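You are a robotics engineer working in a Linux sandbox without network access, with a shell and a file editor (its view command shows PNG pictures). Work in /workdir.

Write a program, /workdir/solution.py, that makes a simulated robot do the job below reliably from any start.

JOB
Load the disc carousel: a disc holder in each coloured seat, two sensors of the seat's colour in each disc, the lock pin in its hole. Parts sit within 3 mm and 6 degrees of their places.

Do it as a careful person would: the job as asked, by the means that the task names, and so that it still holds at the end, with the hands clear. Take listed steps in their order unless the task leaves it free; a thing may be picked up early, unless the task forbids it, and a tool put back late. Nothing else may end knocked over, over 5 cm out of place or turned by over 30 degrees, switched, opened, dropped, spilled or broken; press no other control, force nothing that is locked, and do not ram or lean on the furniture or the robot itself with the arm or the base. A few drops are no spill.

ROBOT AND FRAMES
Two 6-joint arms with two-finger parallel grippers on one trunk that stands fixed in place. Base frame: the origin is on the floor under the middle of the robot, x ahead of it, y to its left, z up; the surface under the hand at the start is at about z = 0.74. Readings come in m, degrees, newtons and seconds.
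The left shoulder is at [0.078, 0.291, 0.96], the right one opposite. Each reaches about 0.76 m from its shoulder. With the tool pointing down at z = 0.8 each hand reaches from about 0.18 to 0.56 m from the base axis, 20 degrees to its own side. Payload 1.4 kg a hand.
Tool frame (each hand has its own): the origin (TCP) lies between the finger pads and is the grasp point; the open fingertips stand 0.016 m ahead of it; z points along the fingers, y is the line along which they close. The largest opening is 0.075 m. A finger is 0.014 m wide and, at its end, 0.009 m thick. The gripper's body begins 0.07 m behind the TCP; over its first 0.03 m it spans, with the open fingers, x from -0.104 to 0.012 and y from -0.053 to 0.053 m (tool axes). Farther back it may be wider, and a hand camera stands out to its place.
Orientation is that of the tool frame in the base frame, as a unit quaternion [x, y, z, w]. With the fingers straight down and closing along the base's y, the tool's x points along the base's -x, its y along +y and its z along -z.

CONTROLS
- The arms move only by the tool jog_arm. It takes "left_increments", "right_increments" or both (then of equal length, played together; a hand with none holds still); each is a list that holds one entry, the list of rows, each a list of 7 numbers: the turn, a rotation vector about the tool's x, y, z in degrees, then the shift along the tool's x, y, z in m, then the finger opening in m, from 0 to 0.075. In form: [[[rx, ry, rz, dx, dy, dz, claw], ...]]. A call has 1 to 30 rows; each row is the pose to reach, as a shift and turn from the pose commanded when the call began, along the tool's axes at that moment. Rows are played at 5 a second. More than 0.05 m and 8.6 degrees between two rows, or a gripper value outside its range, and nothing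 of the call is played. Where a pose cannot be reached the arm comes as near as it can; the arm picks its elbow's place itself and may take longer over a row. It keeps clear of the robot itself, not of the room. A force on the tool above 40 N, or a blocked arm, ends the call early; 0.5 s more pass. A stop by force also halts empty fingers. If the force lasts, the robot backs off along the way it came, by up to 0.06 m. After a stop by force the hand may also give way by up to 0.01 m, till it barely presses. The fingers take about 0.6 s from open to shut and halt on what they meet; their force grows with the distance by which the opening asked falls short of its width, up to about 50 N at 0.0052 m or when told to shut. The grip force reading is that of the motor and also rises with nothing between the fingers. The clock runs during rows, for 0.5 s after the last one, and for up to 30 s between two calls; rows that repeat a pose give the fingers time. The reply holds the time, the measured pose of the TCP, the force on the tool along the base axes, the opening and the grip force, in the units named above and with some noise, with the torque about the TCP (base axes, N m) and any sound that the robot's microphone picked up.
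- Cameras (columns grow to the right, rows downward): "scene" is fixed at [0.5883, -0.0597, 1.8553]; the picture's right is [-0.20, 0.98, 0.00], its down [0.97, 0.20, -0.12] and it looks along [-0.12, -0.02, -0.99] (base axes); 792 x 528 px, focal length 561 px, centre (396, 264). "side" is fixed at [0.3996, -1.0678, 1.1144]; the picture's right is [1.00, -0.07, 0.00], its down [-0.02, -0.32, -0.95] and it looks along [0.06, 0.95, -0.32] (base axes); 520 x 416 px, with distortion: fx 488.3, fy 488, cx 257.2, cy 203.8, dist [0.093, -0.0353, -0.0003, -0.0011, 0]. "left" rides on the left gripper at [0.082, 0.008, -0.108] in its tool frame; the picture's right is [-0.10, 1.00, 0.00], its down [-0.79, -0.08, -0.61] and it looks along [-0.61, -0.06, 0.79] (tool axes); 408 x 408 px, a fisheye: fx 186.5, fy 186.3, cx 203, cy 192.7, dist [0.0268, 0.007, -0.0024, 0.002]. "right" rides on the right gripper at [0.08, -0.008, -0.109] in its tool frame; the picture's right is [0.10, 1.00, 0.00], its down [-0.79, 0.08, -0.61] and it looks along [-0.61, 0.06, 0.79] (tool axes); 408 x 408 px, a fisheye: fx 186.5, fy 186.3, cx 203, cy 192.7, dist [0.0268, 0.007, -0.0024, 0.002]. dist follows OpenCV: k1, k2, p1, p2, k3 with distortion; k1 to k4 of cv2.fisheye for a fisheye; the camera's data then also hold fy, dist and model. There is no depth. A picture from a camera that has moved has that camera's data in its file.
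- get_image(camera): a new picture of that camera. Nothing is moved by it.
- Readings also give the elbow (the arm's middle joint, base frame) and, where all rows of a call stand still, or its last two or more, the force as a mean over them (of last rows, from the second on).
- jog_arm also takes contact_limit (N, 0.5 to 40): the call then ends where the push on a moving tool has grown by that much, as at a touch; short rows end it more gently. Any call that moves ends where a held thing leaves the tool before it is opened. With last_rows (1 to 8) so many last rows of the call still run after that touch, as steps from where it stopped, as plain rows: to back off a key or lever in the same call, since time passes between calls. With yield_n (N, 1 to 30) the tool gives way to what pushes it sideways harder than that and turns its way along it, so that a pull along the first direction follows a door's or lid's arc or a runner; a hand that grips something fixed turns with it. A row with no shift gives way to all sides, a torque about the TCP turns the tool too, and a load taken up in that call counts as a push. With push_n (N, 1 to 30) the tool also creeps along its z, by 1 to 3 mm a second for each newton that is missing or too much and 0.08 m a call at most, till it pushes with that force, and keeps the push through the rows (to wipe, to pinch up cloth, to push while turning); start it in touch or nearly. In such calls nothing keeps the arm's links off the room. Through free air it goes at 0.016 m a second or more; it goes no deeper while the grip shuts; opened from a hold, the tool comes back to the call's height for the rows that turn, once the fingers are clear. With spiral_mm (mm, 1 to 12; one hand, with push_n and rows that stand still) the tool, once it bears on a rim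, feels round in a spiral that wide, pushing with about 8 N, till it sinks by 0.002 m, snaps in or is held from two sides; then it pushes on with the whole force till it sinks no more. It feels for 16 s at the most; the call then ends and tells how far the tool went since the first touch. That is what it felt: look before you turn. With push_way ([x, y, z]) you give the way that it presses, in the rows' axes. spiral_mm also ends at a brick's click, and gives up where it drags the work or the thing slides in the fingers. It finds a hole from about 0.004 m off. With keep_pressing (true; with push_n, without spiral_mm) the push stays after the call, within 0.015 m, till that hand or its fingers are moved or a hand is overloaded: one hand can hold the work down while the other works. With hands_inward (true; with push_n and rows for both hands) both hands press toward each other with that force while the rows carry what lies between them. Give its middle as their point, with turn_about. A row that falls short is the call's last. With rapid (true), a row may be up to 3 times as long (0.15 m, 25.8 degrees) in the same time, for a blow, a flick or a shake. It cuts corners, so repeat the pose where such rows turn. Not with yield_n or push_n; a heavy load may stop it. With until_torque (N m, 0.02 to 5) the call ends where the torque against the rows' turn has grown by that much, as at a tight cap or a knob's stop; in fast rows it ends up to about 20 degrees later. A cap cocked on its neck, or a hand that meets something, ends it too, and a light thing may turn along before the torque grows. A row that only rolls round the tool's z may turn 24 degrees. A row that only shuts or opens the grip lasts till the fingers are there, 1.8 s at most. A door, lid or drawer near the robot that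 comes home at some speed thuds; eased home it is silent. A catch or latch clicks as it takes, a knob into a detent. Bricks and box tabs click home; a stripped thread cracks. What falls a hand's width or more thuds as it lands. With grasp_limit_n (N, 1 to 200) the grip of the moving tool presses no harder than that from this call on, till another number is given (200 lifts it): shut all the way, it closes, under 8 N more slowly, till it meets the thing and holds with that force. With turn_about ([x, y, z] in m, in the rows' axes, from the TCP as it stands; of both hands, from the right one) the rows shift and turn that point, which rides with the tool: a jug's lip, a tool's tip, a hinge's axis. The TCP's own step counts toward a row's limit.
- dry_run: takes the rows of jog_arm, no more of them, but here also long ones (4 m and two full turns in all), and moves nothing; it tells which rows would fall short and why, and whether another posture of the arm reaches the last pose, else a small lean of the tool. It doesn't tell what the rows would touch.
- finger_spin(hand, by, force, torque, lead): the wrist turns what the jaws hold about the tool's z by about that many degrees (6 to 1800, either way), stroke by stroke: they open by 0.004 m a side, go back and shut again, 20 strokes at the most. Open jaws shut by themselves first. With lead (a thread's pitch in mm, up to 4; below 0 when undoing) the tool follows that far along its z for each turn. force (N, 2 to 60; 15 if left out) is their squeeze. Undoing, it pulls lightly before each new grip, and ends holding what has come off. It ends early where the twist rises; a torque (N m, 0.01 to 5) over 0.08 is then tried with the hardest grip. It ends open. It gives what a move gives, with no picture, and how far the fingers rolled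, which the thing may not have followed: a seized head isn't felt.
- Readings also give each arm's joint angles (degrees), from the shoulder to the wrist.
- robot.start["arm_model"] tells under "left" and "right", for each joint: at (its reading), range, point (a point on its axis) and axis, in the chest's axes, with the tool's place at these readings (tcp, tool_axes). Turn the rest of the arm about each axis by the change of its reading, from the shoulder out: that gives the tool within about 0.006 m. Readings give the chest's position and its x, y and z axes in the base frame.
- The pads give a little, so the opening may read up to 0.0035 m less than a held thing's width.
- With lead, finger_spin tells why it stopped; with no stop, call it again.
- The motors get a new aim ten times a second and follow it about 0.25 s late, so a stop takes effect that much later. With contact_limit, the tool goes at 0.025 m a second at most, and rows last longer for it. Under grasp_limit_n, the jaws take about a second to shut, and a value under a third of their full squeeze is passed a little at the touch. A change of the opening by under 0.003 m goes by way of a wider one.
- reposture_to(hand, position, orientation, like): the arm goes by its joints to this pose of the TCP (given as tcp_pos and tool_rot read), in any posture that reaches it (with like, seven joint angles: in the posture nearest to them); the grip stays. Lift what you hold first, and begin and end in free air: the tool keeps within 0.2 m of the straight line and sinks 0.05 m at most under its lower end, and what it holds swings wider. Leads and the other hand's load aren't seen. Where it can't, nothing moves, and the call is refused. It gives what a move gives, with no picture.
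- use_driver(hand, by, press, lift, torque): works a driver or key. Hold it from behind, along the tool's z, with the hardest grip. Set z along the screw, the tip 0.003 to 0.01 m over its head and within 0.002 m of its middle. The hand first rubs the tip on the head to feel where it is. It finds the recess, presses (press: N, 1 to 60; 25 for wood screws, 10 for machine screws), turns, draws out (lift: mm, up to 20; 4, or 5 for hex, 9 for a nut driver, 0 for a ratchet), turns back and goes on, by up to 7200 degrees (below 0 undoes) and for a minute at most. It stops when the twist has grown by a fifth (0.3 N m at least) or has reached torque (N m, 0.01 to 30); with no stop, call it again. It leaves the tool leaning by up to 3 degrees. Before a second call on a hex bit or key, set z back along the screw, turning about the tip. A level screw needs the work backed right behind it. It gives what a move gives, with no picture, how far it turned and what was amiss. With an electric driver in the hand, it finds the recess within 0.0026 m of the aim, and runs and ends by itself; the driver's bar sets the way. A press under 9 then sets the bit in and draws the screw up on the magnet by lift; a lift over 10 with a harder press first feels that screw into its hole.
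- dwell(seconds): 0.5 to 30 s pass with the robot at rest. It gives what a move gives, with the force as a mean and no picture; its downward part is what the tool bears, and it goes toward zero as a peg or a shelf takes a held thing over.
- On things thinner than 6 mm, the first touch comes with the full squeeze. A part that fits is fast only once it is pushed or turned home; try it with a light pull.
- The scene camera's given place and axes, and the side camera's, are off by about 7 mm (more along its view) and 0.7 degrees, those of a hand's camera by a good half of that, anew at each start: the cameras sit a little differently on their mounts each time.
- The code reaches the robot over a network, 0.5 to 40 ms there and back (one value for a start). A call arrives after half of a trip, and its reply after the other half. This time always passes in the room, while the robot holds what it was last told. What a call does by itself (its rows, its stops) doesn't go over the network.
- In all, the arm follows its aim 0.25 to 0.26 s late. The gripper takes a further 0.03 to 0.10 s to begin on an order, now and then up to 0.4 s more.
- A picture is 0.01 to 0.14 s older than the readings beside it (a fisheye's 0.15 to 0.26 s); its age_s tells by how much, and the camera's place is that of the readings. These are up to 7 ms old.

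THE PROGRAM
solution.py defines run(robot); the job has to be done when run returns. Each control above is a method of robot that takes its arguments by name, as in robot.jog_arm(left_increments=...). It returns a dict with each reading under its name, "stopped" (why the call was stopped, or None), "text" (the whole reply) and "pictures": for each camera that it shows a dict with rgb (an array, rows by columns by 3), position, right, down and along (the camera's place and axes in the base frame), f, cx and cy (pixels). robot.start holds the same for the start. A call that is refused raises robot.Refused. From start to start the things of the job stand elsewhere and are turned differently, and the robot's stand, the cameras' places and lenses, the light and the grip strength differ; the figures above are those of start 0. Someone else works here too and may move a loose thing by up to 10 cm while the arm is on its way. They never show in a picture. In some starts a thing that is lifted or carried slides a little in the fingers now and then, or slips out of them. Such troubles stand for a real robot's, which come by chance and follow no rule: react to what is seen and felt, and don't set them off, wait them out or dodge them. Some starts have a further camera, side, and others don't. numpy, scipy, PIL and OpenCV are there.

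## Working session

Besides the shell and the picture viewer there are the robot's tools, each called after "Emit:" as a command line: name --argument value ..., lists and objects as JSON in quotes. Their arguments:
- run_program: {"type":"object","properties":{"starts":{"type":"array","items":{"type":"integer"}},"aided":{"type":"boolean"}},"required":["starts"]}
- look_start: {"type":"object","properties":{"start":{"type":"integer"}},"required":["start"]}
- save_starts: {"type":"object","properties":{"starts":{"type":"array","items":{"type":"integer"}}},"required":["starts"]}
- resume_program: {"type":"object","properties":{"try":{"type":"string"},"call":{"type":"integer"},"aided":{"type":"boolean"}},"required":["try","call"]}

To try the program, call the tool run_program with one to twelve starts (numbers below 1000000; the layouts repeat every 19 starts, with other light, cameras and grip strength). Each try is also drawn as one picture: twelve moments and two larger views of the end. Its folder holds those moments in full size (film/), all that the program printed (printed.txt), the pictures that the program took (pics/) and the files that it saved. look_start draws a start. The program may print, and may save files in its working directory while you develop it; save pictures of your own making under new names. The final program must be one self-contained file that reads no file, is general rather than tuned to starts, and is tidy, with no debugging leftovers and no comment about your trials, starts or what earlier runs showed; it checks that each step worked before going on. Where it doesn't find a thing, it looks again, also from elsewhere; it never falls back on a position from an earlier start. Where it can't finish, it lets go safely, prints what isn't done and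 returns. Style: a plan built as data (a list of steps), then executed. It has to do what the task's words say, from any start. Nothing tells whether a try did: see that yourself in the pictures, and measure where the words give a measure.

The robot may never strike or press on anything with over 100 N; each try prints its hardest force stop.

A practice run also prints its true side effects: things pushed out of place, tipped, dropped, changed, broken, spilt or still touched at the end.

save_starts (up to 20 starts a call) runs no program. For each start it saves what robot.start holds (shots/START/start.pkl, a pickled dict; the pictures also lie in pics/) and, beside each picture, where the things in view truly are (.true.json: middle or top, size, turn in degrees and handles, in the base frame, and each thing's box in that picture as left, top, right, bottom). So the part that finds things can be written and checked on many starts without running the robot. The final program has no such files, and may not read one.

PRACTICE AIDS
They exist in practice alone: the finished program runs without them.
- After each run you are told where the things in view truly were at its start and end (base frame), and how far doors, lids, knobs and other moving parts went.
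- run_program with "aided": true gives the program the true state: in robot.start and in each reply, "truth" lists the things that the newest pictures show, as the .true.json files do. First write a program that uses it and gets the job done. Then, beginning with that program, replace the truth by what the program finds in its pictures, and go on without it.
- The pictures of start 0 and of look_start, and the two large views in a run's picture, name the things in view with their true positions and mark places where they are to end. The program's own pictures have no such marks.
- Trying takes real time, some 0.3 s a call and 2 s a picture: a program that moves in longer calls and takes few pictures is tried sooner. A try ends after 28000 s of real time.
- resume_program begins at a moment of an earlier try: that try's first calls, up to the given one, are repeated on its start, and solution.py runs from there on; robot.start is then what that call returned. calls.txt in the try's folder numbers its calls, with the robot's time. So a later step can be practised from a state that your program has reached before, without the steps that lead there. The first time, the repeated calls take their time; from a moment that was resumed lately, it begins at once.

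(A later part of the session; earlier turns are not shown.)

Emit:
run_program --starts '[37,27,25,31,35,38,39,51,52,45,47,49]' --aided true

```text
start 37: the program ran to its end; ended at 1176 s after 853 calls; force stops 0; side effects: none; picture: runs/032_start37/film.png
truly, at the start (base frame, m): disc holder middle [0.308, 0.08, 0.75], turned -113.0 degrees; green-top sensor middle [0.217, -0.375, 0.758], turned 10.0 degrees; green-top sensor middle [0.468, -0.481, 0.758], turned -57.0 degrees; disc holder middle [0.428, 0.069, 0.75], turned -135.0 degrees; blue-top sensor middle [0.522, -0.475, 0.758], turned 51.0 degrees; blue-top sensor middle [0.443, -0.27, 0.758], turned -22.0 degrees; disc holder middle [0.216, 0.03, 0.75], turned 177.0 degrees; purple-top sensor middle [0.328, -0.271, 0.758], turned -131.0 degrees; purple-top sensor middle [0.516, -0.404, 0.758], turned -164.0 degrees; disc holder middle [0.348, 0.255, 0.75], turned 77.0 degrees; red-top sensor middle [0.282, -0.263, 0.758], turned -116.0 degrees; red-top sensor middle [0.223, -0.495, 0.758], turned 8.0 degrees; disc holder middle [0.238, 0.19, 0.75], turned 17.0 degrees; yellow-top sensor middle [0.388, -0.649, 0.758], turned -43.0 degrees; yellow-top sensor middle [0.206, -0.235, 0.758], turned -151.0 degrees; lock pin middle [0.528, -0.238, 0.763], turned -117.0 degrees
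truly, at the end (base frame, m): disc holder middle [0.471, -0.12, 0.796], turned 91.0 degrees; green-top sensor middle [0.295, -0.183, 0.815], turned -53.0 degrees; green-top sensor middle [0.316, -0.168, 0.815], turned 127.0 degrees; disc holder middle [0.307, -0.174, 0.796], turned -53.0 degrees; blue-top sensor middle [0.404, -0.195, 0.815], turned -163.0 degrees; blue-top sensor middle [0.412, -0.22, 0.815], turned -162.0 degrees; disc holder middle [0.407, -0.206, 0.796], turned 18.0 degrees; purple-top sensor middle [0.486, -0.12, 0.815], turned -89.0 degrees; purple-top sensor middle [0.46, -0.12, 0.815], turned -88.0 degrees; disc holder middle [0.407, -0.034, 0.796], turned 162.0 degrees; red-top sensor middle [0.411, -0.02, 0.815], turned -17.0 degrees; red-top sensor middle [0.404, -0.045, 0.815], turned -18.0 degrees; disc holder middle [0.306, -0.067, 0.796], turned -125.0 degrees; yellow-top sensor middle [0.315, -0.074, 0.815], turned 55.0 degrees; yellow-top sensor middle [0.294, -0.059, 0.815], turned 54.0 degrees; lock pin middle [0.264, -0.12, 0.785], turned -117.0 degrees
the part isn't where it was
The carousel is loaded and locked.
real 1429 in calls 1362 calls 854

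start 27: the program ran to its end; ended at 1059 s after 759 calls; force stops 2, the hardest at 40 N; side effects: none; picture: runs/032_start27/film.png
truly, at the start (base frame, m): disc holder middle [0.247, 0.044, 0.75], turned 167.0 degrees; green-top sensor middle [0.223, -0.305, 0.758], turned 80.0 degrees; green-top sensor middle [0.266, -0.222, 0.758], turned -15.0 degrees; disc holder middle [0.239, 0.202, 0.75], turned -82.0 degrees; blue-top sensor middle [0.525, -0.287, 0.758], turned -88.0 degrees; blue-top sensor middle [0.539, -0.399, 0.758], turned 160.0 degrees; disc holder middle [0.349, 0.119, 0.75], turned -58.0 degrees; purple-top sensor middle [0.428, -0.223, 0.758], turned -11.0 degrees; purple-top sensor middle [0.49, -0.198, 0.758], turned -16.0 degrees; disc holder middle [0.502, 0.2, 0.75], turned -119.0 degrees; red-top sensor middle [0.199, -0.108, 0.758], turned -59.0 degrees; red-top sensor middle [0.427, -0.584, 0.758], turned 114.0 degrees; disc holder middle [0.438, 0.352, 0.75], turned 129.0 degrees; yellow-top sensor middle [0.519, -0.005, 0.758], turned 54.0 degrees; yellow-top sensor middle [0.244, -0.414, 0.758], turned 115.0 degrees; lock pin middle [0.221, -0.243, 0.763], turned -179.0 degrees
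truly, at the end (base frame, m): disc holder middle [0.408, -0.156, 0.796], turned 19.0 degrees; green-top sensor middle [0.295, -0.132, 0.815], turned 126.0 degrees; green-top sensor middle [0.315, -0.116, 0.815], turned 126.0 degrees; disc holder middle [0.306, -0.123, 0.796], turned -54.0 degrees; blue-top sensor middle [0.405, -0.145, 0.815], turned -162.0 degrees; blue-top sensor middle [0.413, -0.17, 0.815], turned -162.0 degrees; disc holder middle [0.469, -0.07, 0.796], turned 90.0 degrees; purple-top sensor middle [0.485, -0.07, 0.815], turned -91.0 degrees; purple-top sensor middle [0.458, -0.07, 0.815], turned 89.0 degrees; disc holder middle [0.307, -0.017, 0.796], turned -126.0 degrees; red-top sensor middle [0.404, 0.005, 0.815], turned -18.0 degrees; red-top sensor middle [0.412, 0.029, 0.815], turned 162.0 degrees; disc holder middle [0.407, 0.016, 0.796], turned 162.0 degrees; yellow-top sensor middle [0.296, -0.009, 0.815], turned 54.0 degrees; yellow-top sensor middle [0.316, -0.024, 0.815], turned 54.0 degrees; lock pin middle [0.264, -0.07, 0.785], turned -180.0 degrees
the part stands otherwise than planned
the right arm was stopped: stopped in row 10 (right hand): the force on the tool passed its limit at 40 N (the readings are from after the stop); the commanded pose is now the measured one
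the right arm was stopped: stopped in row 8 (right hand): the force on the tool passed its limit at 40 N (the readings are from after the stop); the commanded pose is now the measured one
The carousel is loaded and locked.
real 1292 in calls 1229 calls 760

start 25: the program ran to its end; ended at 1092 s after 766 calls; force stops 0; side effects: none; picture: runs/032_start25/film.png
truly, at the start (base frame, m): disc holder middle [0.276, 0.209, 0.75], turned -144.0 degrees; green-top sensor middle [0.542, -0.364, 0.758], turned -123.0 degrees; green-top sensor middle [0.288, -0.533, 0.758], turned -33.0 degrees; disc holder middle [0.408, 0.16, 0.75], turned -14.0 degrees; blue-top sensor middle [0.551, -0.31, 0.758], turned -84.0 degrees; blue-top sensor middle [0.289, -0.189, 0.758], turned 93.0 degrees; disc holder middle [0.358, 0.388, 0.75], turned -72.0 degrees; purple-top sensor middle [0.233, -0.46, 0.758], turned -144.0 degrees; purple-top sensor middle [0.499, -0.434, 0.758], turned 172.0 degrees; disc holder middle [0.5, 0.238, 0.75], turned -51.0 degrees; red-top sensor middle [0.22, -0.376, 0.758], turned 105.0 degrees; red-top sensor middle [0.227, -0.249, 0.758], turned 104.0 degrees; disc holder middle [0.511, 0.065, 0.75], turned 109.0 degrees; yellow-top sensor middle [0.225, -0.319, 0.758], turned -145.0 degrees; yellow-top sensor middle [0.485, -0.242, 0.758], turned 167.0 degrees; lock pin middle [0.537, -0.2, 0.763], turned 107.0 degrees
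truly, at the end (base frame, m): disc holder middle [0.471, -0.069, 0.796], turned 90.0 degrees; green-top sensor middle [0.294, -0.131, 0.815], turned -55.0 degrees; green-top sensor middle [0.316, -0.117, 0.815], turned 125.0 degrees; disc holder middle [0.306, -0.123, 0.796], turned -55.0 degrees; blue-top sensor middle [0.404, -0.145, 0.815], turned -162.0 degrees; blue-top sensor middle [0.413, -0.17, 0.815], turned 19.0 degrees; disc holder middle [0.306, -0.017, 0.796], turned -127.0 degrees; purple-top sensor middle [0.485, -0.069, 0.815], turned -90.0 degrees; purple-top sensor middle [0.46, -0.069, 0.815], turned -90.0 degrees; disc holder middle [0.408, 0.017, 0.796], turned 162.0 degrees; red-top sensor middle [0.405, 0.006, 0.815], turned 163.0 degrees; red-top sensor middle [0.413, 0.03, 0.815], turned -17.0 degrees; disc holder middle [0.407, -0.156, 0.796], turned 18.0 degrees; yellow-top sensor middle [0.315, -0.023, 0.815], turned -126.0 degrees; yellow-top sensor middle [0.294, -0.008, 0.815], turned 55.0 degrees; lock pin middle [0.264, -0.07, 0.785], turned 121.0 degrees
The carousel is loaded and locked.
real 1404 in calls 1336 calls 767

start 31: the program ran to its end; ended at 1098 s after 771 calls; force stops 0; side effects: none; picture: runs/032_start31/film.png
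truly, at the start (base frame, m): disc holder middle [0.37, 0.165, 0.75], turned 27.0 degrees; green-top sensor middle [0.566, -0.392, 0.758], turned -25.0 degrees; green-top sensor middle [0.343, -0.348, 0.758], turned -90.0 degrees; disc holder middle [0.432, 0.288, 0.75], turned -117.0 degrees; blue-top sensor middle [0.604, -0.34, 0.758], turned -171.0 degrees; blue-top sensor middle [0.363, -0.464, 0.758], turned -138.0 degrees; disc holder middle [0.515, 0.185, 0.75], turned 74.0 degrees; purple-top sensor middle [0.633, -0.063, 0.758], turned -130.0 degrees; purple-top sensor middle [0.323, -0.275, 0.758], turned 25.0 degrees; disc holder middle [0.621, 0.323, 0.75], turned 159.0 degrees; red-top sensor middle [0.313, 0.02, 0.758], turned 171.0 degrees; red-top sensor middle [0.501, -0.186, 0.758], turned 47.0 degrees; disc holder middle [0.61, 0.112, 0.75], turned -88.0 degrees; yellow-top sensor middle [0.653, -0.251, 0.758], turned -122.0 degrees; yellow-top sensor middle [0.339, -0.156, 0.758], turned 61.0 degrees; lock pin middle [0.488, -0.474, 0.763], turned 96.0 degrees
truly, at the end (base frame, m): disc holder middle [0.406, 0.033, 0.796], turned -126.0 degrees; green-top sensor middle [0.394, -0.082, 0.815], turned -54.0 degrees; green-top sensor middle [0.416, -0.067, 0.815], turned -54.0 degrees; disc holder middle [0.507, 0.065, 0.796], turned 162.0 degrees; blue-top sensor middle [0.512, -0.119, 0.815], turned 18.0 degrees; blue-top sensor middle [0.503, -0.096, 0.815], turned -162.0 degrees; disc holder middle [0.406, -0.073, 0.796], turned -54.0 degrees; purple-top sensor middle [0.584, -0.019, 0.815], turned 92.0 degrees; purple-top sensor middle [0.559, -0.019, 0.815], turned 91.0 degrees; disc holder middle [0.57, -0.019, 0.796], turned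 91.0 degrees; red-top sensor middle [0.504, 0.055, 0.815], turned 163.0 degrees; red-top sensor middle [0.512, 0.079, 0.815], turned -18.0 degrees; disc holder middle [0.507, -0.106, 0.796], turned 18.0 degrees; yellow-top sensor middle [0.395, 0.042, 0.815], turned -127.0 degrees; yellow-top sensor middle [0.415, 0.026, 0.815], turned -126.0 degrees; lock pin middle [0.364, -0.02, 0.785], turned 157.0 degrees
The carousel is loaded and locked.
real 1321 in calls 1261 calls 772

start 35: the program ran to its end; ended at 1611 s after 1007 calls; force stops 0; side effects: none; picture: runs/032_start35/film.png
truly, at the start (base frame, m): disc holder middle [0.277, 0.177, 0.75], turned -124.0 degrees; green-top sensor middle [0.198, -0.27, 0.758], turned -135.0 degrees; green-top sensor middle [0.395, -0.432, 0.758], turned -178.0 degrees; disc holder middle [0.392, 0.162, 0.75], turned 51.0 degrees; blue-top sensor middle [0.588, -0.354, 0.758], turned -150.0 degrees; blue-top sensor middle [0.372, -0.269, 0.758], turned 150.0 degrees; disc holder middle [0.208, 0.011, 0.75], turned 42.0 degrees; purple-top sensor middle [0.441, -0.5, 0.758], turned -145.0 degrees; purple-top sensor middle [0.508, -0.555, 0.758], turned -104.0 degrees; disc holder middle [0.44, 0.056, 0.75], turned 1.0 degrees; red-top sensor middle [0.188, -0.511, 0.758], turned 97.0 degrees; red-top sensor middle [0.284, -0.341, 0.758], turned 37.0 degrees; disc holder middle [0.288, 0.312, 0.75], turned -3.0 degrees; yellow-top sensor middle [0.171, -0.384, 0.758], turned 64.0 degrees; yellow-top sensor middle [0.434, -0.292, 0.758], turned 13.0 degrees; lock pin middle [0.276, -0.604, 0.763], turned 55.0 degrees
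truly, at the end (base frame, m): disc holder middle [0.258, -0.066, 0.796], turned -126.0 degrees; green-top sensor middle [0.244, -0.183, 0.815], turned -54.0 degrees; green-top sensor middle [0.266, -0.166, 0.815], turned 126.0 degrees; disc holder middle [0.256, -0.173, 0.796], turned -54.0 degrees; blue-top sensor middle [0.361, -0.221, 0.815], turned -163.0 degrees; blue-top sensor middle [0.353, -0.196, 0.815], turned -162.0 degrees; disc holder middle [0.357, -0.206, 0.796], turned 18.0 degrees; purple-top sensor middle [0.408, -0.121, 0.815], turned -89.0 degrees; purple-top sensor middle [0.435, -0.121, 0.815], turned -90.0 degrees; disc holder middle [0.42, -0.121, 0.796], turned 90.0 degrees; red-top sensor middle [0.354, -0.045, 0.815], turned 161.0 degrees; red-top sensor middle [0.361, -0.02, 0.815], turned 161.0 degrees; disc holder middle [0.357, -0.034, 0.796], turned 162.0 degrees; yellow-top sensor middle [0.171, -0.384, 0.758], turned 64.0 degrees; yellow-top sensor middle [0.267, -0.073, 0.815], turned 54.0 degrees; lock pin middle [0.214, -0.12, 0.785], turned 167.0 degrees
the left arm was stopped: stopped in row 13 (left hand): the held thing left the tool; the commanded pose is now the measured one
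the right arm was stopped: out of reach
the right arm was stopped: out of reach
the right arm was stopped: out of reach
the right arm was stopped: out of reach
the right arm was stopped: out of reach
the right arm was stopped: out of reach
the right arm was stopped: out of reach
the right arm was stopped: out of reach
the right arm was stopped: out of reach
the right arm was stopped: out of reach
the right arm was stopped: out of reach
the right arm was stopped: out of reach
Not done: yellow sensor in the outer slot
real 1955 in calls 1748 calls 1008

start 38: the program ran to its end; ended at 1122 s after 773 calls; force stops 0; side effects: none; picture: runs/032_start38/film.png
truly, at the start (base frame, m): disc holder middle [0.4, 0.18, 0.75], turned 104.0 degrees; green-top sensor middle [0.673, -0.194, 0.758], turned -121.0 degrees; green-top sensor middle [0.59, -0.457, 0.758], turned 131.0 degrees; disc holder middle [0.365, 0.068, 0.75], turned -58.0 degrees; blue-top sensor middle [0.652, -0.051, 0.758], turned 102.0 degrees; blue-top sensor middle [0.325, -0.481, 0.758], turned 67.0 degrees; disc holder middle [0.447, 0.285, 0.75], turned -76.0 degrees; purple-top sensor middle [0.431, -0.261, 0.758], turned -131.0 degrees; purple-top sensor middle [0.437, -0.589, 0.758], turned -29.0 degrees; disc holder middle [0.635, 0.056, 0.75], turned 93.0 degrees; red-top sensor middle [0.354, -0.26, 0.758], turned -22.0 degrees; red-top sensor middle [0.335, -0.546, 0.758], turned 58.0 degrees; disc holder middle [0.482, 0.073, 0.75], turned 17.0 degrees; yellow-top sensor middle [0.486, -0.598, 0.758], turned -72.0 degrees; yellow-top sensor middle [0.324, -0.363, 0.758], turned 8.0 degrees; lock pin middle [0.672, -0.33, 0.763], turned -100.0 degrees
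truly, at the end (base frame, m): disc holder middle [0.57, -0.12, 0.796], turned 91.0 degrees; green-top sensor middle [0.395, -0.181, 0.815], turned 127.0 degrees; green-top sensor middle [0.415, -0.166, 0.815], turned 126.0 degrees; disc holder middle [0.507, -0.034, 0.796], turned 162.0 degrees; blue-top sensor middle [0.512, -0.22, 0.815], turned 17.0 degrees; blue-top sensor middle [0.504, -0.195, 0.815], turned 18.0 degrees; disc holder middle [0.408, -0.066, 0.796], turned -125.0 degrees; purple-top sensor middle [0.586, -0.119, 0.815], turned 92.0 degrees; purple-top sensor middle [0.559, -0.12, 0.815], turned -89.0 degrees; disc holder middle [0.507, -0.206, 0.796], turned 18.0 degrees; red-top sensor middle [0.513, -0.019, 0.815], turned -18.0 degrees; red-top sensor middle [0.504, -0.044, 0.815], turned -18.0 degrees; disc holder middle [0.406, -0.173, 0.796], turned -54.0 degrees; yellow-top sensor middle [0.396, -0.058, 0.815], turned 55.0 degrees; yellow-top sensor middle [0.416, -0.073, 0.815], turned 55.0 degrees; lock pin middle [0.364, -0.12, 0.785], turned -100.0 degrees
The carousel is loaded and locked.
real 1421 in calls 1349 calls 774

start 39: the program ran to its end; ended at 972 s after 696 calls; force stops 0; side effects: none; picture: runs/032_start39/film.png
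truly, at the start (base frame, m): disc holder middle [0.222, 0.139, 0.75], turned -22.0 degrees; green-top sensor middle [0.215, 0.043, 0.758], turned 64.0 degrees; green-top sensor middle [0.533, -0.242, 0.758], turned 37.0 degrees; disc holder middle [0.284, 0.264, 0.75], turned 155.0 degrees; blue-top sensor middle [0.404, 0.133, 0.758], turned -76.0 degrees; blue-top sensor middle [0.237, -0.422, 0.758], turned 51.0 degrees; disc holder middle [0.34, 0.151, 0.75], turned 19.0 degrees; purple-top sensor middle [0.237, -0.225, 0.758], turned -161.0 degrees; purple-top sensor middle [0.343, -0.486, 0.758], turned -40.0 degrees; disc holder middle [0.418, 0.393, 0.75], turned 80.0 degrees; red-top sensor middle [0.225, -0.132, 0.758], turned 42.0 degrees; red-top sensor middle [0.484, -0.175, 0.758], turned -108.0 degrees; disc holder middle [0.546, 0.121, 0.75], turned 114.0 degrees; yellow-top sensor middle [0.322, -0.159, 0.758], turned -88.0 degrees; yellow-top sensor middle [0.29, -0.152, 0.758], turned 108.0 degrees; lock pin middle [0.525, -0.14, 0.763], turned -158.0 degrees
truly, at the end (base frame, m): disc holder middle [0.307, 0.032, 0.796], turned -125.0 degrees; green-top sensor middle [0.295, -0.082, 0.815], turned 128.0 degrees; green-top sensor middle [0.315, -0.065, 0.815], turned 127.0 degrees; disc holder middle [0.469, -0.02, 0.796], turned 91.0 degrees; blue-top sensor middle [0.412, -0.12, 0.815], turned 18.0 degrees; blue-top sensor middle [0.404, -0.095, 0.815], turned 18.0 degrees; disc holder middle [0.306, -0.073, 0.796], turned -53.0 degrees; purple-top sensor middle [0.484, -0.02, 0.815], turned 91.0 degrees; purple-top sensor middle [0.458, -0.021, 0.815], turned 91.0 degrees; disc holder middle [0.408, 0.067, 0.796], turned 161.0 degrees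; red-top sensor middle [0.413, 0.081, 0.815], turned 161.0 degrees; red-top sensor middle [0.404, 0.057, 0.815], turned 161.0 degrees; disc holder middle [0.407, -0.106, 0.796], turned 18.0 degrees; yellow-top sensor middle [0.316, 0.026, 0.815], turned 55.0 degrees; yellow-top sensor middle [0.295, 0.041, 0.815], turned -127.0 degrees; lock pin middle [0.264, -0.02, 0.785], turned 22.0 degrees
The carousel is loaded and locked.
real 1219 in calls 1157 calls 697

start 51: the program ran to its end; ended at 1028 s after 734 calls; force stops 0; side effects: none; picture: runs/032_start51/film.png
truly, at the start (base frame, m): disc holder middle [0.299, 0.044, 0.75], turned -119.0 degrees; green-top sensor middle [0.537, -0.246, 0.758], turned 109.0 degrees; green-top sensor middle [0.495, -0.489, 0.758], turned 93.0 degrees; disc holder middle [0.315, 0.291, 0.75], turned -87.0 degrees; blue-top sensor middle [0.4, -0.497, 0.758], turned 147.0 degrees; blue-top sensor middle [0.278, -0.271, 0.758], turned 163.0 degrees; disc holder middle [0.631, 0.036, 0.75], turned -116.0 degrees; purple-top sensor middle [0.505, -0.418, 0.758], turned 84.0 degrees; purple-top sensor middle [0.374, -0.212, 0.758], turned -136.0 degrees; disc holder middle [0.401, 0.188, 0.75], turned 168.0 degrees; red-top sensor middle [0.276, -0.351, 0.758], turned -78.0 degrees; red-top sensor middle [0.293, -0.215, 0.758], turned 100.0 degrees; disc holder middle [0.566, 0.251, 0.75], turned -80.0 degrees; yellow-top sensor middle [0.658, -0.31, 0.758], turned 43.0 degrees; yellow-top sensor middle [0.28, -0.469, 0.758], turned -169.0 degrees; lock pin middle [0.62, -0.255, 0.763], turned -32.0 degrees
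truly, at the end (base frame, m): disc holder middle [0.357, -0.123, 0.796], turned -53.0 degrees; green-top sensor middle [0.345, -0.131, 0.815], turned 127.0 degrees; green-top sensor middle [0.366, -0.116, 0.815], turned -53.0 degrees; disc holder middle [0.457, 0.016, 0.796], turned 162.0 degrees; blue-top sensor middle [0.462, -0.169, 0.815], turned 19.0 degrees; blue-top sensor middle [0.454, -0.144, 0.815], turned -162.0 degrees; disc holder middle [0.457, -0.155, 0.796], turned 18.0 degrees; purple-top sensor middle [0.508, -0.071, 0.815], turned -90.0 degrees; purple-top sensor middle [0.535, -0.07, 0.815], turned -89.0 degrees; disc holder middle [0.52, -0.07, 0.796], turned 91.0 degrees; red-top sensor middle [0.454, 0.006, 0.815], turned -18.0 degrees; red-top sensor middle [0.462, 0.031, 0.815], turned 162.0 degrees; disc holder middle [0.356, -0.017, 0.796], turned -126.0 degrees; yellow-top sensor middle [0.345, -0.008, 0.815], turned -126.0 degrees; yellow-top sensor middle [0.365, -0.023, 0.815], turned -125.0 degrees; lock pin middle [0.314, -0.07, 0.785], turned 104.0 degrees
the part isn't where it was
The carousel is loaded and locked.
real 1248 in calls 1192 calls 735

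start 52: the program ran to its end; ended at 1243 s after 881 calls; force stops 0; side effects: none; picture: runs/032_start52/film.png
truly, at the start (base frame, m): disc holder middle [0.308, 0.1, 0.75], turned -179.0 degrees; green-top sensor middle [0.361, -0.469, 0.758], turned 125.0 degrees; green-top sensor middle [0.604, -0.355, 0.758], turned 59.0 degrees; disc holder middle [0.569, 0.095, 0.75], turned -28.0 degrees; blue-top sensor middle [0.499, -0.164, 0.758], turned 13.0 degrees; blue-top sensor middle [0.586, -0.126, 0.758], turned 4.0 degrees; disc holder middle [0.458, 0.442, 0.75], turned 19.0 degrees; purple-top sensor middle [0.274, -0.195, 0.758], turned -165.0 degrees; purple-top sensor middle [0.456, -0.373, 0.758], turned 124.0 degrees; disc holder middle [0.397, 0.311, 0.75], turned 48.0 degrees; red-top sensor middle [0.527, -0.363, 0.758], turned 170.0 degrees; red-top sensor middle [0.332, -0.158, 0.758], turned 53.0 degrees; disc holder middle [0.457, 0.15, 0.75], turned 148.0 degrees; yellow-top sensor middle [0.26, -0.026, 0.758], turned -100.0 degrees; yellow-top sensor middle [0.386, -0.178, 0.758], turned 154.0 degrees; lock pin middle [0.28, -0.386, 0.763], turned 130.0 degrees
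truly, at the end (base frame, m): disc holder middle [0.357, 0.032, 0.796], turned -126.0 degrees; green-top sensor middle [0.366, -0.067, 0.815], turned -53.0 degrees; green-top sensor middle [0.344, -0.083, 0.815], turned 127.0 degrees; disc holder middle [0.457, -0.106, 0.796], turned 18.0 degrees; blue-top sensor middle [0.454, -0.095, 0.815], turned -162.0 degrees; blue-top sensor middle [0.463, -0.12, 0.815], turned -162.0 degrees; disc holder middle [0.458, 0.067, 0.796], turned 162.0 degrees; purple-top sensor middle [0.508, -0.02, 0.815], turned 89.0 degrees; purple-top sensor middle [0.534, -0.019, 0.815], turned 90.0 degrees; disc holder middle [0.519, -0.02, 0.796], turned 90.0 degrees; red-top sensor middle [0.454, 0.056, 0.815], turned 163.0 degrees; red-top sensor middle [0.462, 0.081, 0.815], turned 162.0 degrees; disc holder middle [0.357, -0.074, 0.796], turned -53.0 degrees; yellow-top sensor middle [0.366, 0.026, 0.815], turned -126.0 degrees; yellow-top sensor middle [0.346, 0.041, 0.815], turned -126.0 degrees; lock pin middle [0.314, -0.02, 0.785], turned 175.0 degrees
the part doesn't go in
the left arm was stopped: stopped in row 6 (left hand): the held thing left the tool; the commanded pose is now the measured one
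The carousel is loaded and locked.
real 1489 in calls 1440 calls 882

start 45: the program ran to its end; ended at 999 s after 729 calls; force stops 0; side effects: none; picture: runs/032_start45/film.png
truly, at the start (base frame, m): disc holder middle [0.34, 0.032, 0.75], turned -28.0 degrees; green-top sensor middle [0.222, -0.279, 0.758], turned 30.0 degrees; green-top sensor middle [0.472, -0.509, 0.758], turned -61.0 degrees; disc holder middle [0.555, 0.162, 0.75], turned -115.0 degrees; blue-top sensor middle [0.498, -0.268, 0.758], turned 57.0 degrees; blue-top sensor middle [0.227, -0.355, 0.758], turned 126.0 degrees; disc holder middle [0.541, -0.132, 0.75], turned -54.0 degrees; purple-top sensor middle [0.227, -0.519, 0.758], turned 28.0 degrees; purple-top sensor middle [0.304, -0.657, 0.758], turned -3.0 degrees; disc holder middle [0.237, 0.113, 0.75], turned 160.0 degrees; red-top sensor middle [0.523, -0.591, 0.758], turned -104.0 degrees; red-top sensor middle [0.327, -0.319, 0.758], turned -163.0 degrees; disc holder middle [0.45, -0.016, 0.75], turned -114.0 degrees; yellow-top sensor middle [0.274, -0.277, 0.758], turned 154.0 degrees; yellow-top sensor middle [0.326, -0.398, 0.758], turned -165.0 degrees; lock pin middle [0.564, -0.375, 0.763], turned -50.0 degrees
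truly, at the end (base frame, m): disc holder middle [0.408, -0.085, 0.796], turned 162.0 degrees; green-top sensor middle [0.295, -0.232, 0.815], turned 126.0 degrees; green-top sensor middle [0.315, -0.217, 0.815], turned 127.0 degrees; disc holder middle [0.307, -0.116, 0.796], turned -126.0 degrees; blue-top sensor middle [0.412, -0.27, 0.815], turned 18.0 degrees; blue-top sensor middle [0.404, -0.245, 0.815], turned 18.0 degrees; disc holder middle [0.407, -0.256, 0.796], turned 18.0 degrees; purple-top sensor middle [0.485, -0.17, 0.815], turned 89.0 degrees; purple-top sensor middle [0.458, -0.171, 0.815], turned -91.0 degrees; disc holder middle [0.47, -0.17, 0.796], turned 89.0 degrees; red-top sensor middle [0.404, -0.096, 0.815], turned -17.0 degrees; red-top sensor middle [0.413, -0.07, 0.815], turned -17.0 degrees; disc holder middle [0.306, -0.224, 0.796], turned -54.0 degrees; yellow-top sensor middle [0.295, -0.107, 0.815], turned 54.0 degrees; yellow-top sensor middle [0.316, -0.122, 0.815], turned -126.0 degrees; lock pin middle [0.264, -0.17, 0.785], turned 40.0 degrees
The carousel is loaded and locked.
real 1267 in calls 1212 calls 730

start 47: the program ran to its end; ended at 1233 s after 848 calls; force stops 0; side effects: none; picture: runs/032_start47/film.png
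truly, at the start (base frame, m): disc holder middle [0.339, 0.335, 0.75], turned 68.0 degrees; green-top sensor middle [0.391, -0.141, 0.758], turned -159.0 degrees; green-top sensor middle [0.594, -0.467, 0.758], turned 99.0 degrees; disc holder middle [0.49, 0.147, 0.75], turned -38.0 degrees; blue-top sensor middle [0.452, -0.522, 0.758], turned -179.0 degrees; blue-top sensor middle [0.648, -0.415, 0.758], turned -110.0 degrees; disc holder middle [0.584, 0.227, 0.75], turned 75.0 degrees; purple-top sensor middle [0.636, -0.28, 0.758], turned -145.0 degrees; purple-top sensor middle [0.323, -0.19, 0.758], turned 170.0 degrees; disc holder middle [0.476, 0.324, 0.75], turned -126.0 degrees; red-top sensor middle [0.695, -0.262, 0.758], turned 72.0 degrees; red-top sensor middle [0.331, -0.077, 0.758], turned -31.0 degrees; disc holder middle [0.609, 0.134, 0.75], turned 178.0 degrees; yellow-top sensor middle [0.59, -0.14, 0.758], turned -91.0 degrees; yellow-top sensor middle [0.32, -0.337, 0.758], turned 39.0 degrees; lock pin middle [0.328, -0.452, 0.763], turned -70.0 degrees
truly, at the end (base frame, m): disc holder middle [0.407, 0.034, 0.796], turned -126.0 degrees; green-top sensor middle [0.395, -0.081, 0.815], turned -55.0 degrees; green-top sensor middle [0.417, -0.065, 0.815], turned 126.0 degrees; disc holder middle [0.407, -0.072, 0.796], turned -55.0 degrees; blue-top sensor middle [0.504, -0.095, 0.815], turned -161.0 degrees; blue-top sensor middle [0.512, -0.12, 0.815], turned 19.0 degrees; disc holder middle [0.57, -0.02, 0.796], turned 91.0 degrees; purple-top sensor middle [0.586, -0.019, 0.815], turned 91.0 degrees; purple-top sensor middle [0.559, -0.02, 0.815], turned 91.0 degrees; disc holder middle [0.507, 0.066, 0.796], turned 163.0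 degrees; red-top sensor middle [0.512, 0.081, 0.815], turned 162.0 degrees; red-top sensor middle [0.504, 0.056, 0.815], turned -16.0 degrees; disc holder middle [0.507, -0.106, 0.796], turned 19.0 degrees; yellow-top sensor middle [0.395, 0.043, 0.815], turned -127.0 degrees; yellow-top sensor middle [0.417, 0.028, 0.815], turned 54.0 degrees; lock pin middle [0.364, -0.02, 0.785], turned -9.0 degrees
The carousel is loaded and locked.
real 1487 in calls 1403 calls 849

start 49: the program ran to its end; ended at 1169 s after 774 calls; force stops 0; side effects: none; picture: runs/032_start49/film.png
truly, at the start (base frame, m): disc holder middle [0.372, 0.187, 0.75], turned 11.0 degrees; green-top sensor middle [0.595, -0.021, 0.758], turned 53.0 degrees; green-top sensor middle [0.585, -0.34, 0.758], turned 119.0 degrees; disc holder middle [0.308, 0.35, 0.75], turned 2.0 degrees; blue-top sensor middle [0.276, 0.014, 0.758], turned -27.0 degrees; blue-top sensor middle [0.294, -0.088, 0.758], turned 144.0 degrees; disc holder middle [0.528, 0.384, 0.75], turned 111.0 degrees; purple-top sensor middle [0.522, -0.094, 0.758], turned 175.0 degrees; purple-top sensor middle [0.582, -0.165, 0.758], turned 169.0 degrees; disc holder middle [0.54, 0.179, 0.75], turned 81.0 degrees; red-top sensor middle [0.282, -0.211, 0.758], turned 89.0 degrees; red-top sensor middle [0.481, -0.15, 0.758], turned 6.0 degrees; disc holder middle [0.414, 0.301, 0.75], turned -108.0 degrees; yellow-top sensor middle [0.527, -0.143, 0.758], turned 1.0 degrees; yellow-top sensor middle [0.377, -0.44, 0.758], turned -60.0 degrees; lock pin middle [0.513, -0.261, 0.763], turned -113.0 degrees
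truly, at the end (base frame, m): disc holder middle [0.457, -0.057, 0.796], turned 18.0 degrees; green-top sensor middle [0.344, -0.032, 0.815], turned -56.0 degrees; green-top sensor middle [0.367, -0.017, 0.815], turned -54.0 degrees; disc holder middle [0.52, 0.03, 0.796], turned 90.0 degrees; blue-top sensor middle [0.462, -0.071, 0.815], turned 17.0 degrees; blue-top sensor middle [0.454, -0.046, 0.815], turned 17.0 degrees; disc holder middle [0.458, 0.116, 0.796], turned 162.0 degrees; purple-top sensor middle [0.536, 0.031, 0.815], turned 90.0 degrees; purple-top sensor middle [0.509, 0.03, 0.815], turned -90.0 degrees; disc holder middle [0.356, 0.083, 0.796], turned -126.0 degrees; red-top sensor middle [0.455, 0.104, 0.815], turned 162.0 degrees; red-top sensor middle [0.461, 0.129, 0.815], turned -17.0 degrees; disc holder middle [0.357, -0.023, 0.796], turned -54.0 degrees; yellow-top sensor middle [0.344, 0.093, 0.815], turned -126.0 degrees; yellow-top sensor middle [0.366, 0.076, 0.815], turned 53.0 degrees; lock pin middle [0.314, 0.03, 0.785], turned 97.0 degrees
the part isn't where it was
The carousel is loaded and locked.
real 1406 in calls 1310 calls 775
```

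```bash
cd /workdir && for s in 35; do grep -n -E "STEP|TAKE|DRAG|DOWN|HUNT|stray|TROUBLE|GAVE|RECOG" runs/032_start$s/log.txt | cut -c1-220 | head -120; done
```

```text
16:  71  HUNT [-120.0 0.0 0.0] ['yellow'] found []
20:  83  HUNT [140.0 0.0 0.0] ['yellow'] found []
24:  95   stray yel[-159.1 -264.4 29.0]149/0.71
28: 107   stray yel[-158.8 -264.1 29.0]150/0.70
29: 107   stray yel[-158.6 -264.0 29.0]150/0.71
30: 107  HUNT [-120.0 -240.0 0.0] ['yellow'] found ['yel[-158.6 -264.0 29.0]150/0.71']
31: 107 STEP disc holder in the purple seat loose [('ora', 0.9), ('pur', 0.93), ('gre', 0.92), ('blu', 0.92), ('pur', 0.9), ('red', 0.88), ('yel', 0.86), ('bla', 0.74), ('bla', 0.71), ('bla', 0.92), ('bla', 0.82), ('gre'
32: 107  TAKE right bla[110.6 174.0 10.8]-89/0.82  tilt 0 w [58.0] pad [0.0 0.0 21.0] skew [0. 0.] cost 4.0 last True
63: 135 STEP disc holder in the red seat loose 15
64: 137  TAKE left bla[-43.2 437.0 10.8]-93/0.74  tilt 0 w [58.0] pad [0.0 0.0 18.0] skew [0. 0.] cost 3.8 last True
95: 175 STEP disc holder in the yellow seat loose 14
96: 175  TAKE left bla[-52.7 301.0 10.8]146/0.83  tilt 0 w [58.0] pad [0.0 0.0 18.0] skew [0. 0.] cost 3.8 last True
127: 202 STEP disc holder in the green seat loose 13
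128: 202  TAKE left bla[63.9 281.1 10.8]-39/0.92  tilt 16 w [58.0] pad [0.0 0.0 22.6] skew [0. 0.] cost 4.5 last True
144: 217 TROUBLE the left arm was stopped: stopped in row 13 (left hand): the held thing left the tool; the commanded pose is now the measured one
148: 229  RECOGNISE disc holder in the green seat False [-0.2 -1.2 -1.7][0.7 2.2 -1.2] 29 99
149: 229   stray bla[41.7 257.9 10.8]-65/0.90
150: 229  HUNT [62.4 225.1 183.0] ['black'] found ['bla[41.7 257.9 10.8]-65/0.90']
151: 231  TAKE right bla[41.7 257.9 10.8]-65/0.90  tilt -8 w [58.0] pad [0.0 0.0 21.9] skew [0. 0.] cost 4.3 last True
182: 267 STEP disc holder in the blue seat loose 12
183: 269  DRAG left bla[-120.3 130.0 10.8]-48/0.69 by [73.6 42.5 0.0] tilt -16 cost 11.2
195: 292   stray bla[-120.0 129.3 10.8]-48/0.94
196: 292  HUNT [-38.3 188.8 64.3] ['black'] found ['bla[-120.0 129.3 10.8]-48/0.94']
197: 294  DRAG right bla[-120.0 129.3 10.8]-48/0.94 by [25.0 43.3 0.0] tilt -16 cost 13.5
209: 320   stray bla[-118.8 130.7 10.8]-48/0.88
210: 320  HUNT [-85.3 181.1 62.6] ['black'] found ['bla[-118.8 130.7 10.8]-48/0.88']
211: 320  DRAG left bla[-118.8 130.7 10.8]-48/0.88 by [60.1 60.1 0.0] tilt -16 cost 18.6
223: 343   stray bla[-68.3 178.1 10.8]-44/0.90
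224: 343   stray bla_[-98.9 30.5 72.7][-0.65, 0.58, 0.5]/0.19
225: 343  HUNT [-50.2 185.0 71.8] ['black'] found ['bla[-68.3 178.1 10.8]-44/0.90']
226: 345  TAKE right bla[-68.3 178.1 10.8]-44/0.90  tilt 0 w [58.0] pad [0.0 0.0 18.0] skew [0. 0.] cost 3.8 last True
268: 390 STEP green sensor in the inner slot loose 11
269: 390  TAKE right gre[65.5 -315.8 29.0]93/0.92  tilt 0 w [10.6] pad [0.0 0.0 26.0] skew [0. 0.] cost 0.4 last True
316: 433 STEP green sensor in the outer slot loose 10
317: 433  TAKE right gre[-132.2 -150.2 29.0]135/0.92 ROUGH tilt -24 w [28.0] pad [-5.0 -0.7 24.0] skew [0. 0.] cost 25.8 last False
331: 447  DOWN gre[15.0 195.0 29.0]-45/0.00 tilt -24
345: 466  TAKE left gre[14.9 194.1 29.0]-42/0.00  tilt 22 w [25.1] pad [0.0 0.0 33.9] skew [0. 0.] cost 1.9 last True
382: 503 STEP blue sensor in the inner slot loose 9
383: 506  TAKE right blu[43.0 -149.0 29.0]58/0.95  tilt -8 w [10.6] pad [0.0 -7.0 33.9] skew [0. 0.] cost 3.7 last True
431: 554 STEP blue sensor in the outer slot loose 8
432: 554  TAKE right blu[261.3 -237.1 29.0]120/0.92 ROUGH tilt -8 w [25.0] pad [0.0 0.0 22.9] skew [0. 0.] cost 5.3 last False
446: 574  DOWN blu[-45.0 195.0 29.0]-135/0.00 tilt -8
466: 604   stray blu[-49.8 196.7 29.0]91/0.79
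470: 616   stray blu[-49.7 196.7 29.0]91/0.81
471: 616   stray blu[-50.3 195.4 29.0]93/0.62
472: 616  HUNT [-42.2 195.5 65.1] ['blue'] found ['blu[-49.7 196.7 29.0]91/0.81']
473: 618  TAKE right blu[-49.7 196.7 29.0]91/0.81  tilt 0 w [25.1] pad [0.0 0.0 32.0] skew [0. 0.] cost 1.0 last True
506: 650 STEP purple sensor in the inner slot loose 7
507: 650  TAKE right pur[112.4 -381.2 29.0]125/0.96  tilt 0 w [10.6] pad [0.0 0.0 26.0] skew [0. 0.] cost 0.4 last True
543: 680 STEP purple sensor in the outer slot loose 6
544: 680  TAKE right pur[179.0 -435.7 29.0]166/0.95  tilt 16 w [25.1] pad [0.0 0.0 33.6] skew [0. 0.] cost 1.3 last True
578: 712 STEP red sensor in the inner slot loose 5
579: 712  TAKE right red[-141.1 -392.6 29.0]9/0.91  tilt 0 w [25.1] pad [0.0 0.0 32.0] skew [0. 0.] cost 1.0 last True
614: 748 STEP red sensor in the outer slot loose 4
615: 748  TAKE right red[-46.2 -221.4 29.0]127/0.95  tilt 0 w [25.1] pad [0.0 0.0 32.0] skew [0. 0.] cost 1.1 last True
648: 781 STEP yellow sensor in the inner slot loose 3
649: 781  TAKE right yel[105.2 -174.3 29.0]105/0.86  tilt 0 w [10.6] pad [0.0 0.0 26.0] skew [0. 0.] cost 0.5 last True
684: 815 STEP yellow sensor in the outer slot loose 2
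685: 815  TAKE right yel[-158.6 -264.0 29.0]150/0.71 ROUGH tilt -32 w [24.0] pad [-4.3 -2.5 35.3] skew [0. 0.] cost 19.4 last False
687: 817 TROUBLE the right arm was stopped: out of reach
688: 817  TAKE right yel[-158.6 -264.0 29.0]150/0.71 ROUGH tilt -32 w [24.0] pad [-4.3 -2.5 35.3] skew [0. 0.] cost 26.4 last False
690: 819 TROUBLE the right arm was stopped: out of reach
691: 819  TAKE right yel[-158.6 -264.0 29.0]150/0.71 ROUGH tilt -16 w [28.0] pad [-4.3 -2.5 23.6] skew [0. 0.] cost 31.1 last False
693: 821 TROUBLE the right arm was stopped: out of reach
694: 821  TAKE right yel[-158.6 -264.0 29.0]150/0.71 ROUGH tilt -24 w [28.0] pad [-4.6 -1.9 24.0] skew [0. 0.] cost 37.0 last False
696: 823 TROUBLE the right arm was stopped: out of reach
697: 823  TAKE right yel[-158.6 -264.0 29.0]150/0.71 ROUGH tilt -32 w [24.0] pad [-4.3 -2.5 35.3] skew [0. 0.] cost 42.6 last False
699: 825 TROUBLE the right arm was stopped: out of reach
700: 825  TAKE right yel[-158.6 -264.0 29.0]150/0.71 ROUGH tilt -16 w [28.0] pad [-4.3 -2.5 23.6] skew [0. 0.] cost 47.3 last False
702: 827 TROUBLE the right arm was stopped: out of reach
703: 827  TAKE right yel[-158.6 -264.0 29.0]150/0.71 ROUGH tilt -32 w [25.0] pad [-4.6 -1.9 35.3] skew [0. 0.] cost 52.4 last False
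705: 829 TROUBLE the right arm was stopped: out of reach
706: 829  TAKE right yel[-158.6 -264.0 29.0]150/0.71 ROUGH tilt -16 w [28.0] pad [-4.6 -1.9 23.6] skew [0. 0.] cost 58.3 last False
708: 831 TROUBLE the right arm was stopped: out of reach
709: 831  TAKE right yel[-158.6 -264.0 29.0]150/0.71 ROUGH tilt -24 w [28.0] pad [-4.3 -2.5 24.0] skew [0. 0.] cost 63.4 last False
711: 833 TROUBLE the right arm was stopped: out of reach
712: 833  TAKE right yel[-158.6 -264.0 29.0]150/0.71 ROUGH tilt -32 w [25.0] pad [-4.6 -1.9 35.3] skew [0. 0.] cost 68.6 last False
714: 835 TROUBLE the right arm was stopped: out of reach
715: 835  TAKE right yel[-158.6 -264.0 29.0]150/0.71 ROUGH tilt -8 w [28.0] pad [-4.6 -1.9 22.9] skew [0. 0.] cost 72.4 last False
717: 837 TROUBLE the right arm was stopped: out of reach
718: 837  TAKE right yel[-158.6 -264.0 29.0]150/0.71 ROUGH tilt -32 w [24.0] pad [-4.3 -2.5 35.3] skew [0. 0.] cost 77.7 last False
720: 839 TROUBLE the right arm was stopped: out of reach
721: 839 GAVE UP ['ora[-50.2 -484.8 33.8]0/0.96', 'yel[-158.6 -264.0 29.0]150/0.71']
759: 859   stray yel[-158.6 -264.1 29.0]154/0.72
763: 871   stray yel[-158.5 -264.1 29.0]153/0.73
764: 871  HUNT [-158.6 -264.0 29.0] ['yellow'] found ['yel[-158.5 -264.1 29.0]153/0.73']
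765: 871 STEP yellow sensor in the outer slot loose 2
766: 871 GAVE UP ['ora[-50.2 -484.8 33.8]0/0.96', 'yel[-158.5 -264.1 29.0]153/0.73']
804: 891   stray yel[-158.3 -264.1 29.0]154/0.75
808: 903   stray yel[-158.4 -264.0 29.0]154/0.72
809: 903  HUNT [-158.5 -264.1 29.0] ['yellow'] found ['yel[-158.4 -264.0 29.0]154/0.72']
810: 903 STEP yellow sensor in the outer slot loose 2
811: 903 GAVE UP ['ora[-50.2 -484.8 33.8]0/0.96', 'yel[-158.4 -264.0 29.0]154/0.72']
812: 903 STEP lock pin in its hole loose 2
813: 903  TAKE right ora[-50.2 -484.8 33.8]0/0.96  tilt 8 w [22.2] pad [0.0 0.0 39.9] skew [0. 0.] cost 13.0 last True
886: 961   stray yel[-158.5 -264.2 29.0]153/0.74
890: 973   stray yel[-158.5 -263.9 29.0]153/0.75
891: 973   stray yel[-158.4 -263.9 29.0]153/0.73
892: 973  HUNT [-158.4 -264.0 29.0] ['yellow'] found ['yel[-158.5 -263.9 29.0]153/0.75']
893: 973 STEP yellow sensor in the outer slot loose 1
894: 973 GAVE UP ['yel[-158.5 -263.9 29.0]153/0.75']
934: 993   stray yel[-158.4 -264.1 29.0]153/0.76
938:1005   stray yel[-158.4 -264.0 29.0]153/0.76
939:1005   stray yel[-158.4 -264.0 29.0]153/0.76
940:1005  HUNT [-158.5 -263.9 29.0] ['yellow'] found ['yel[-158.4 -264.0 29.0]153/0.76']
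```

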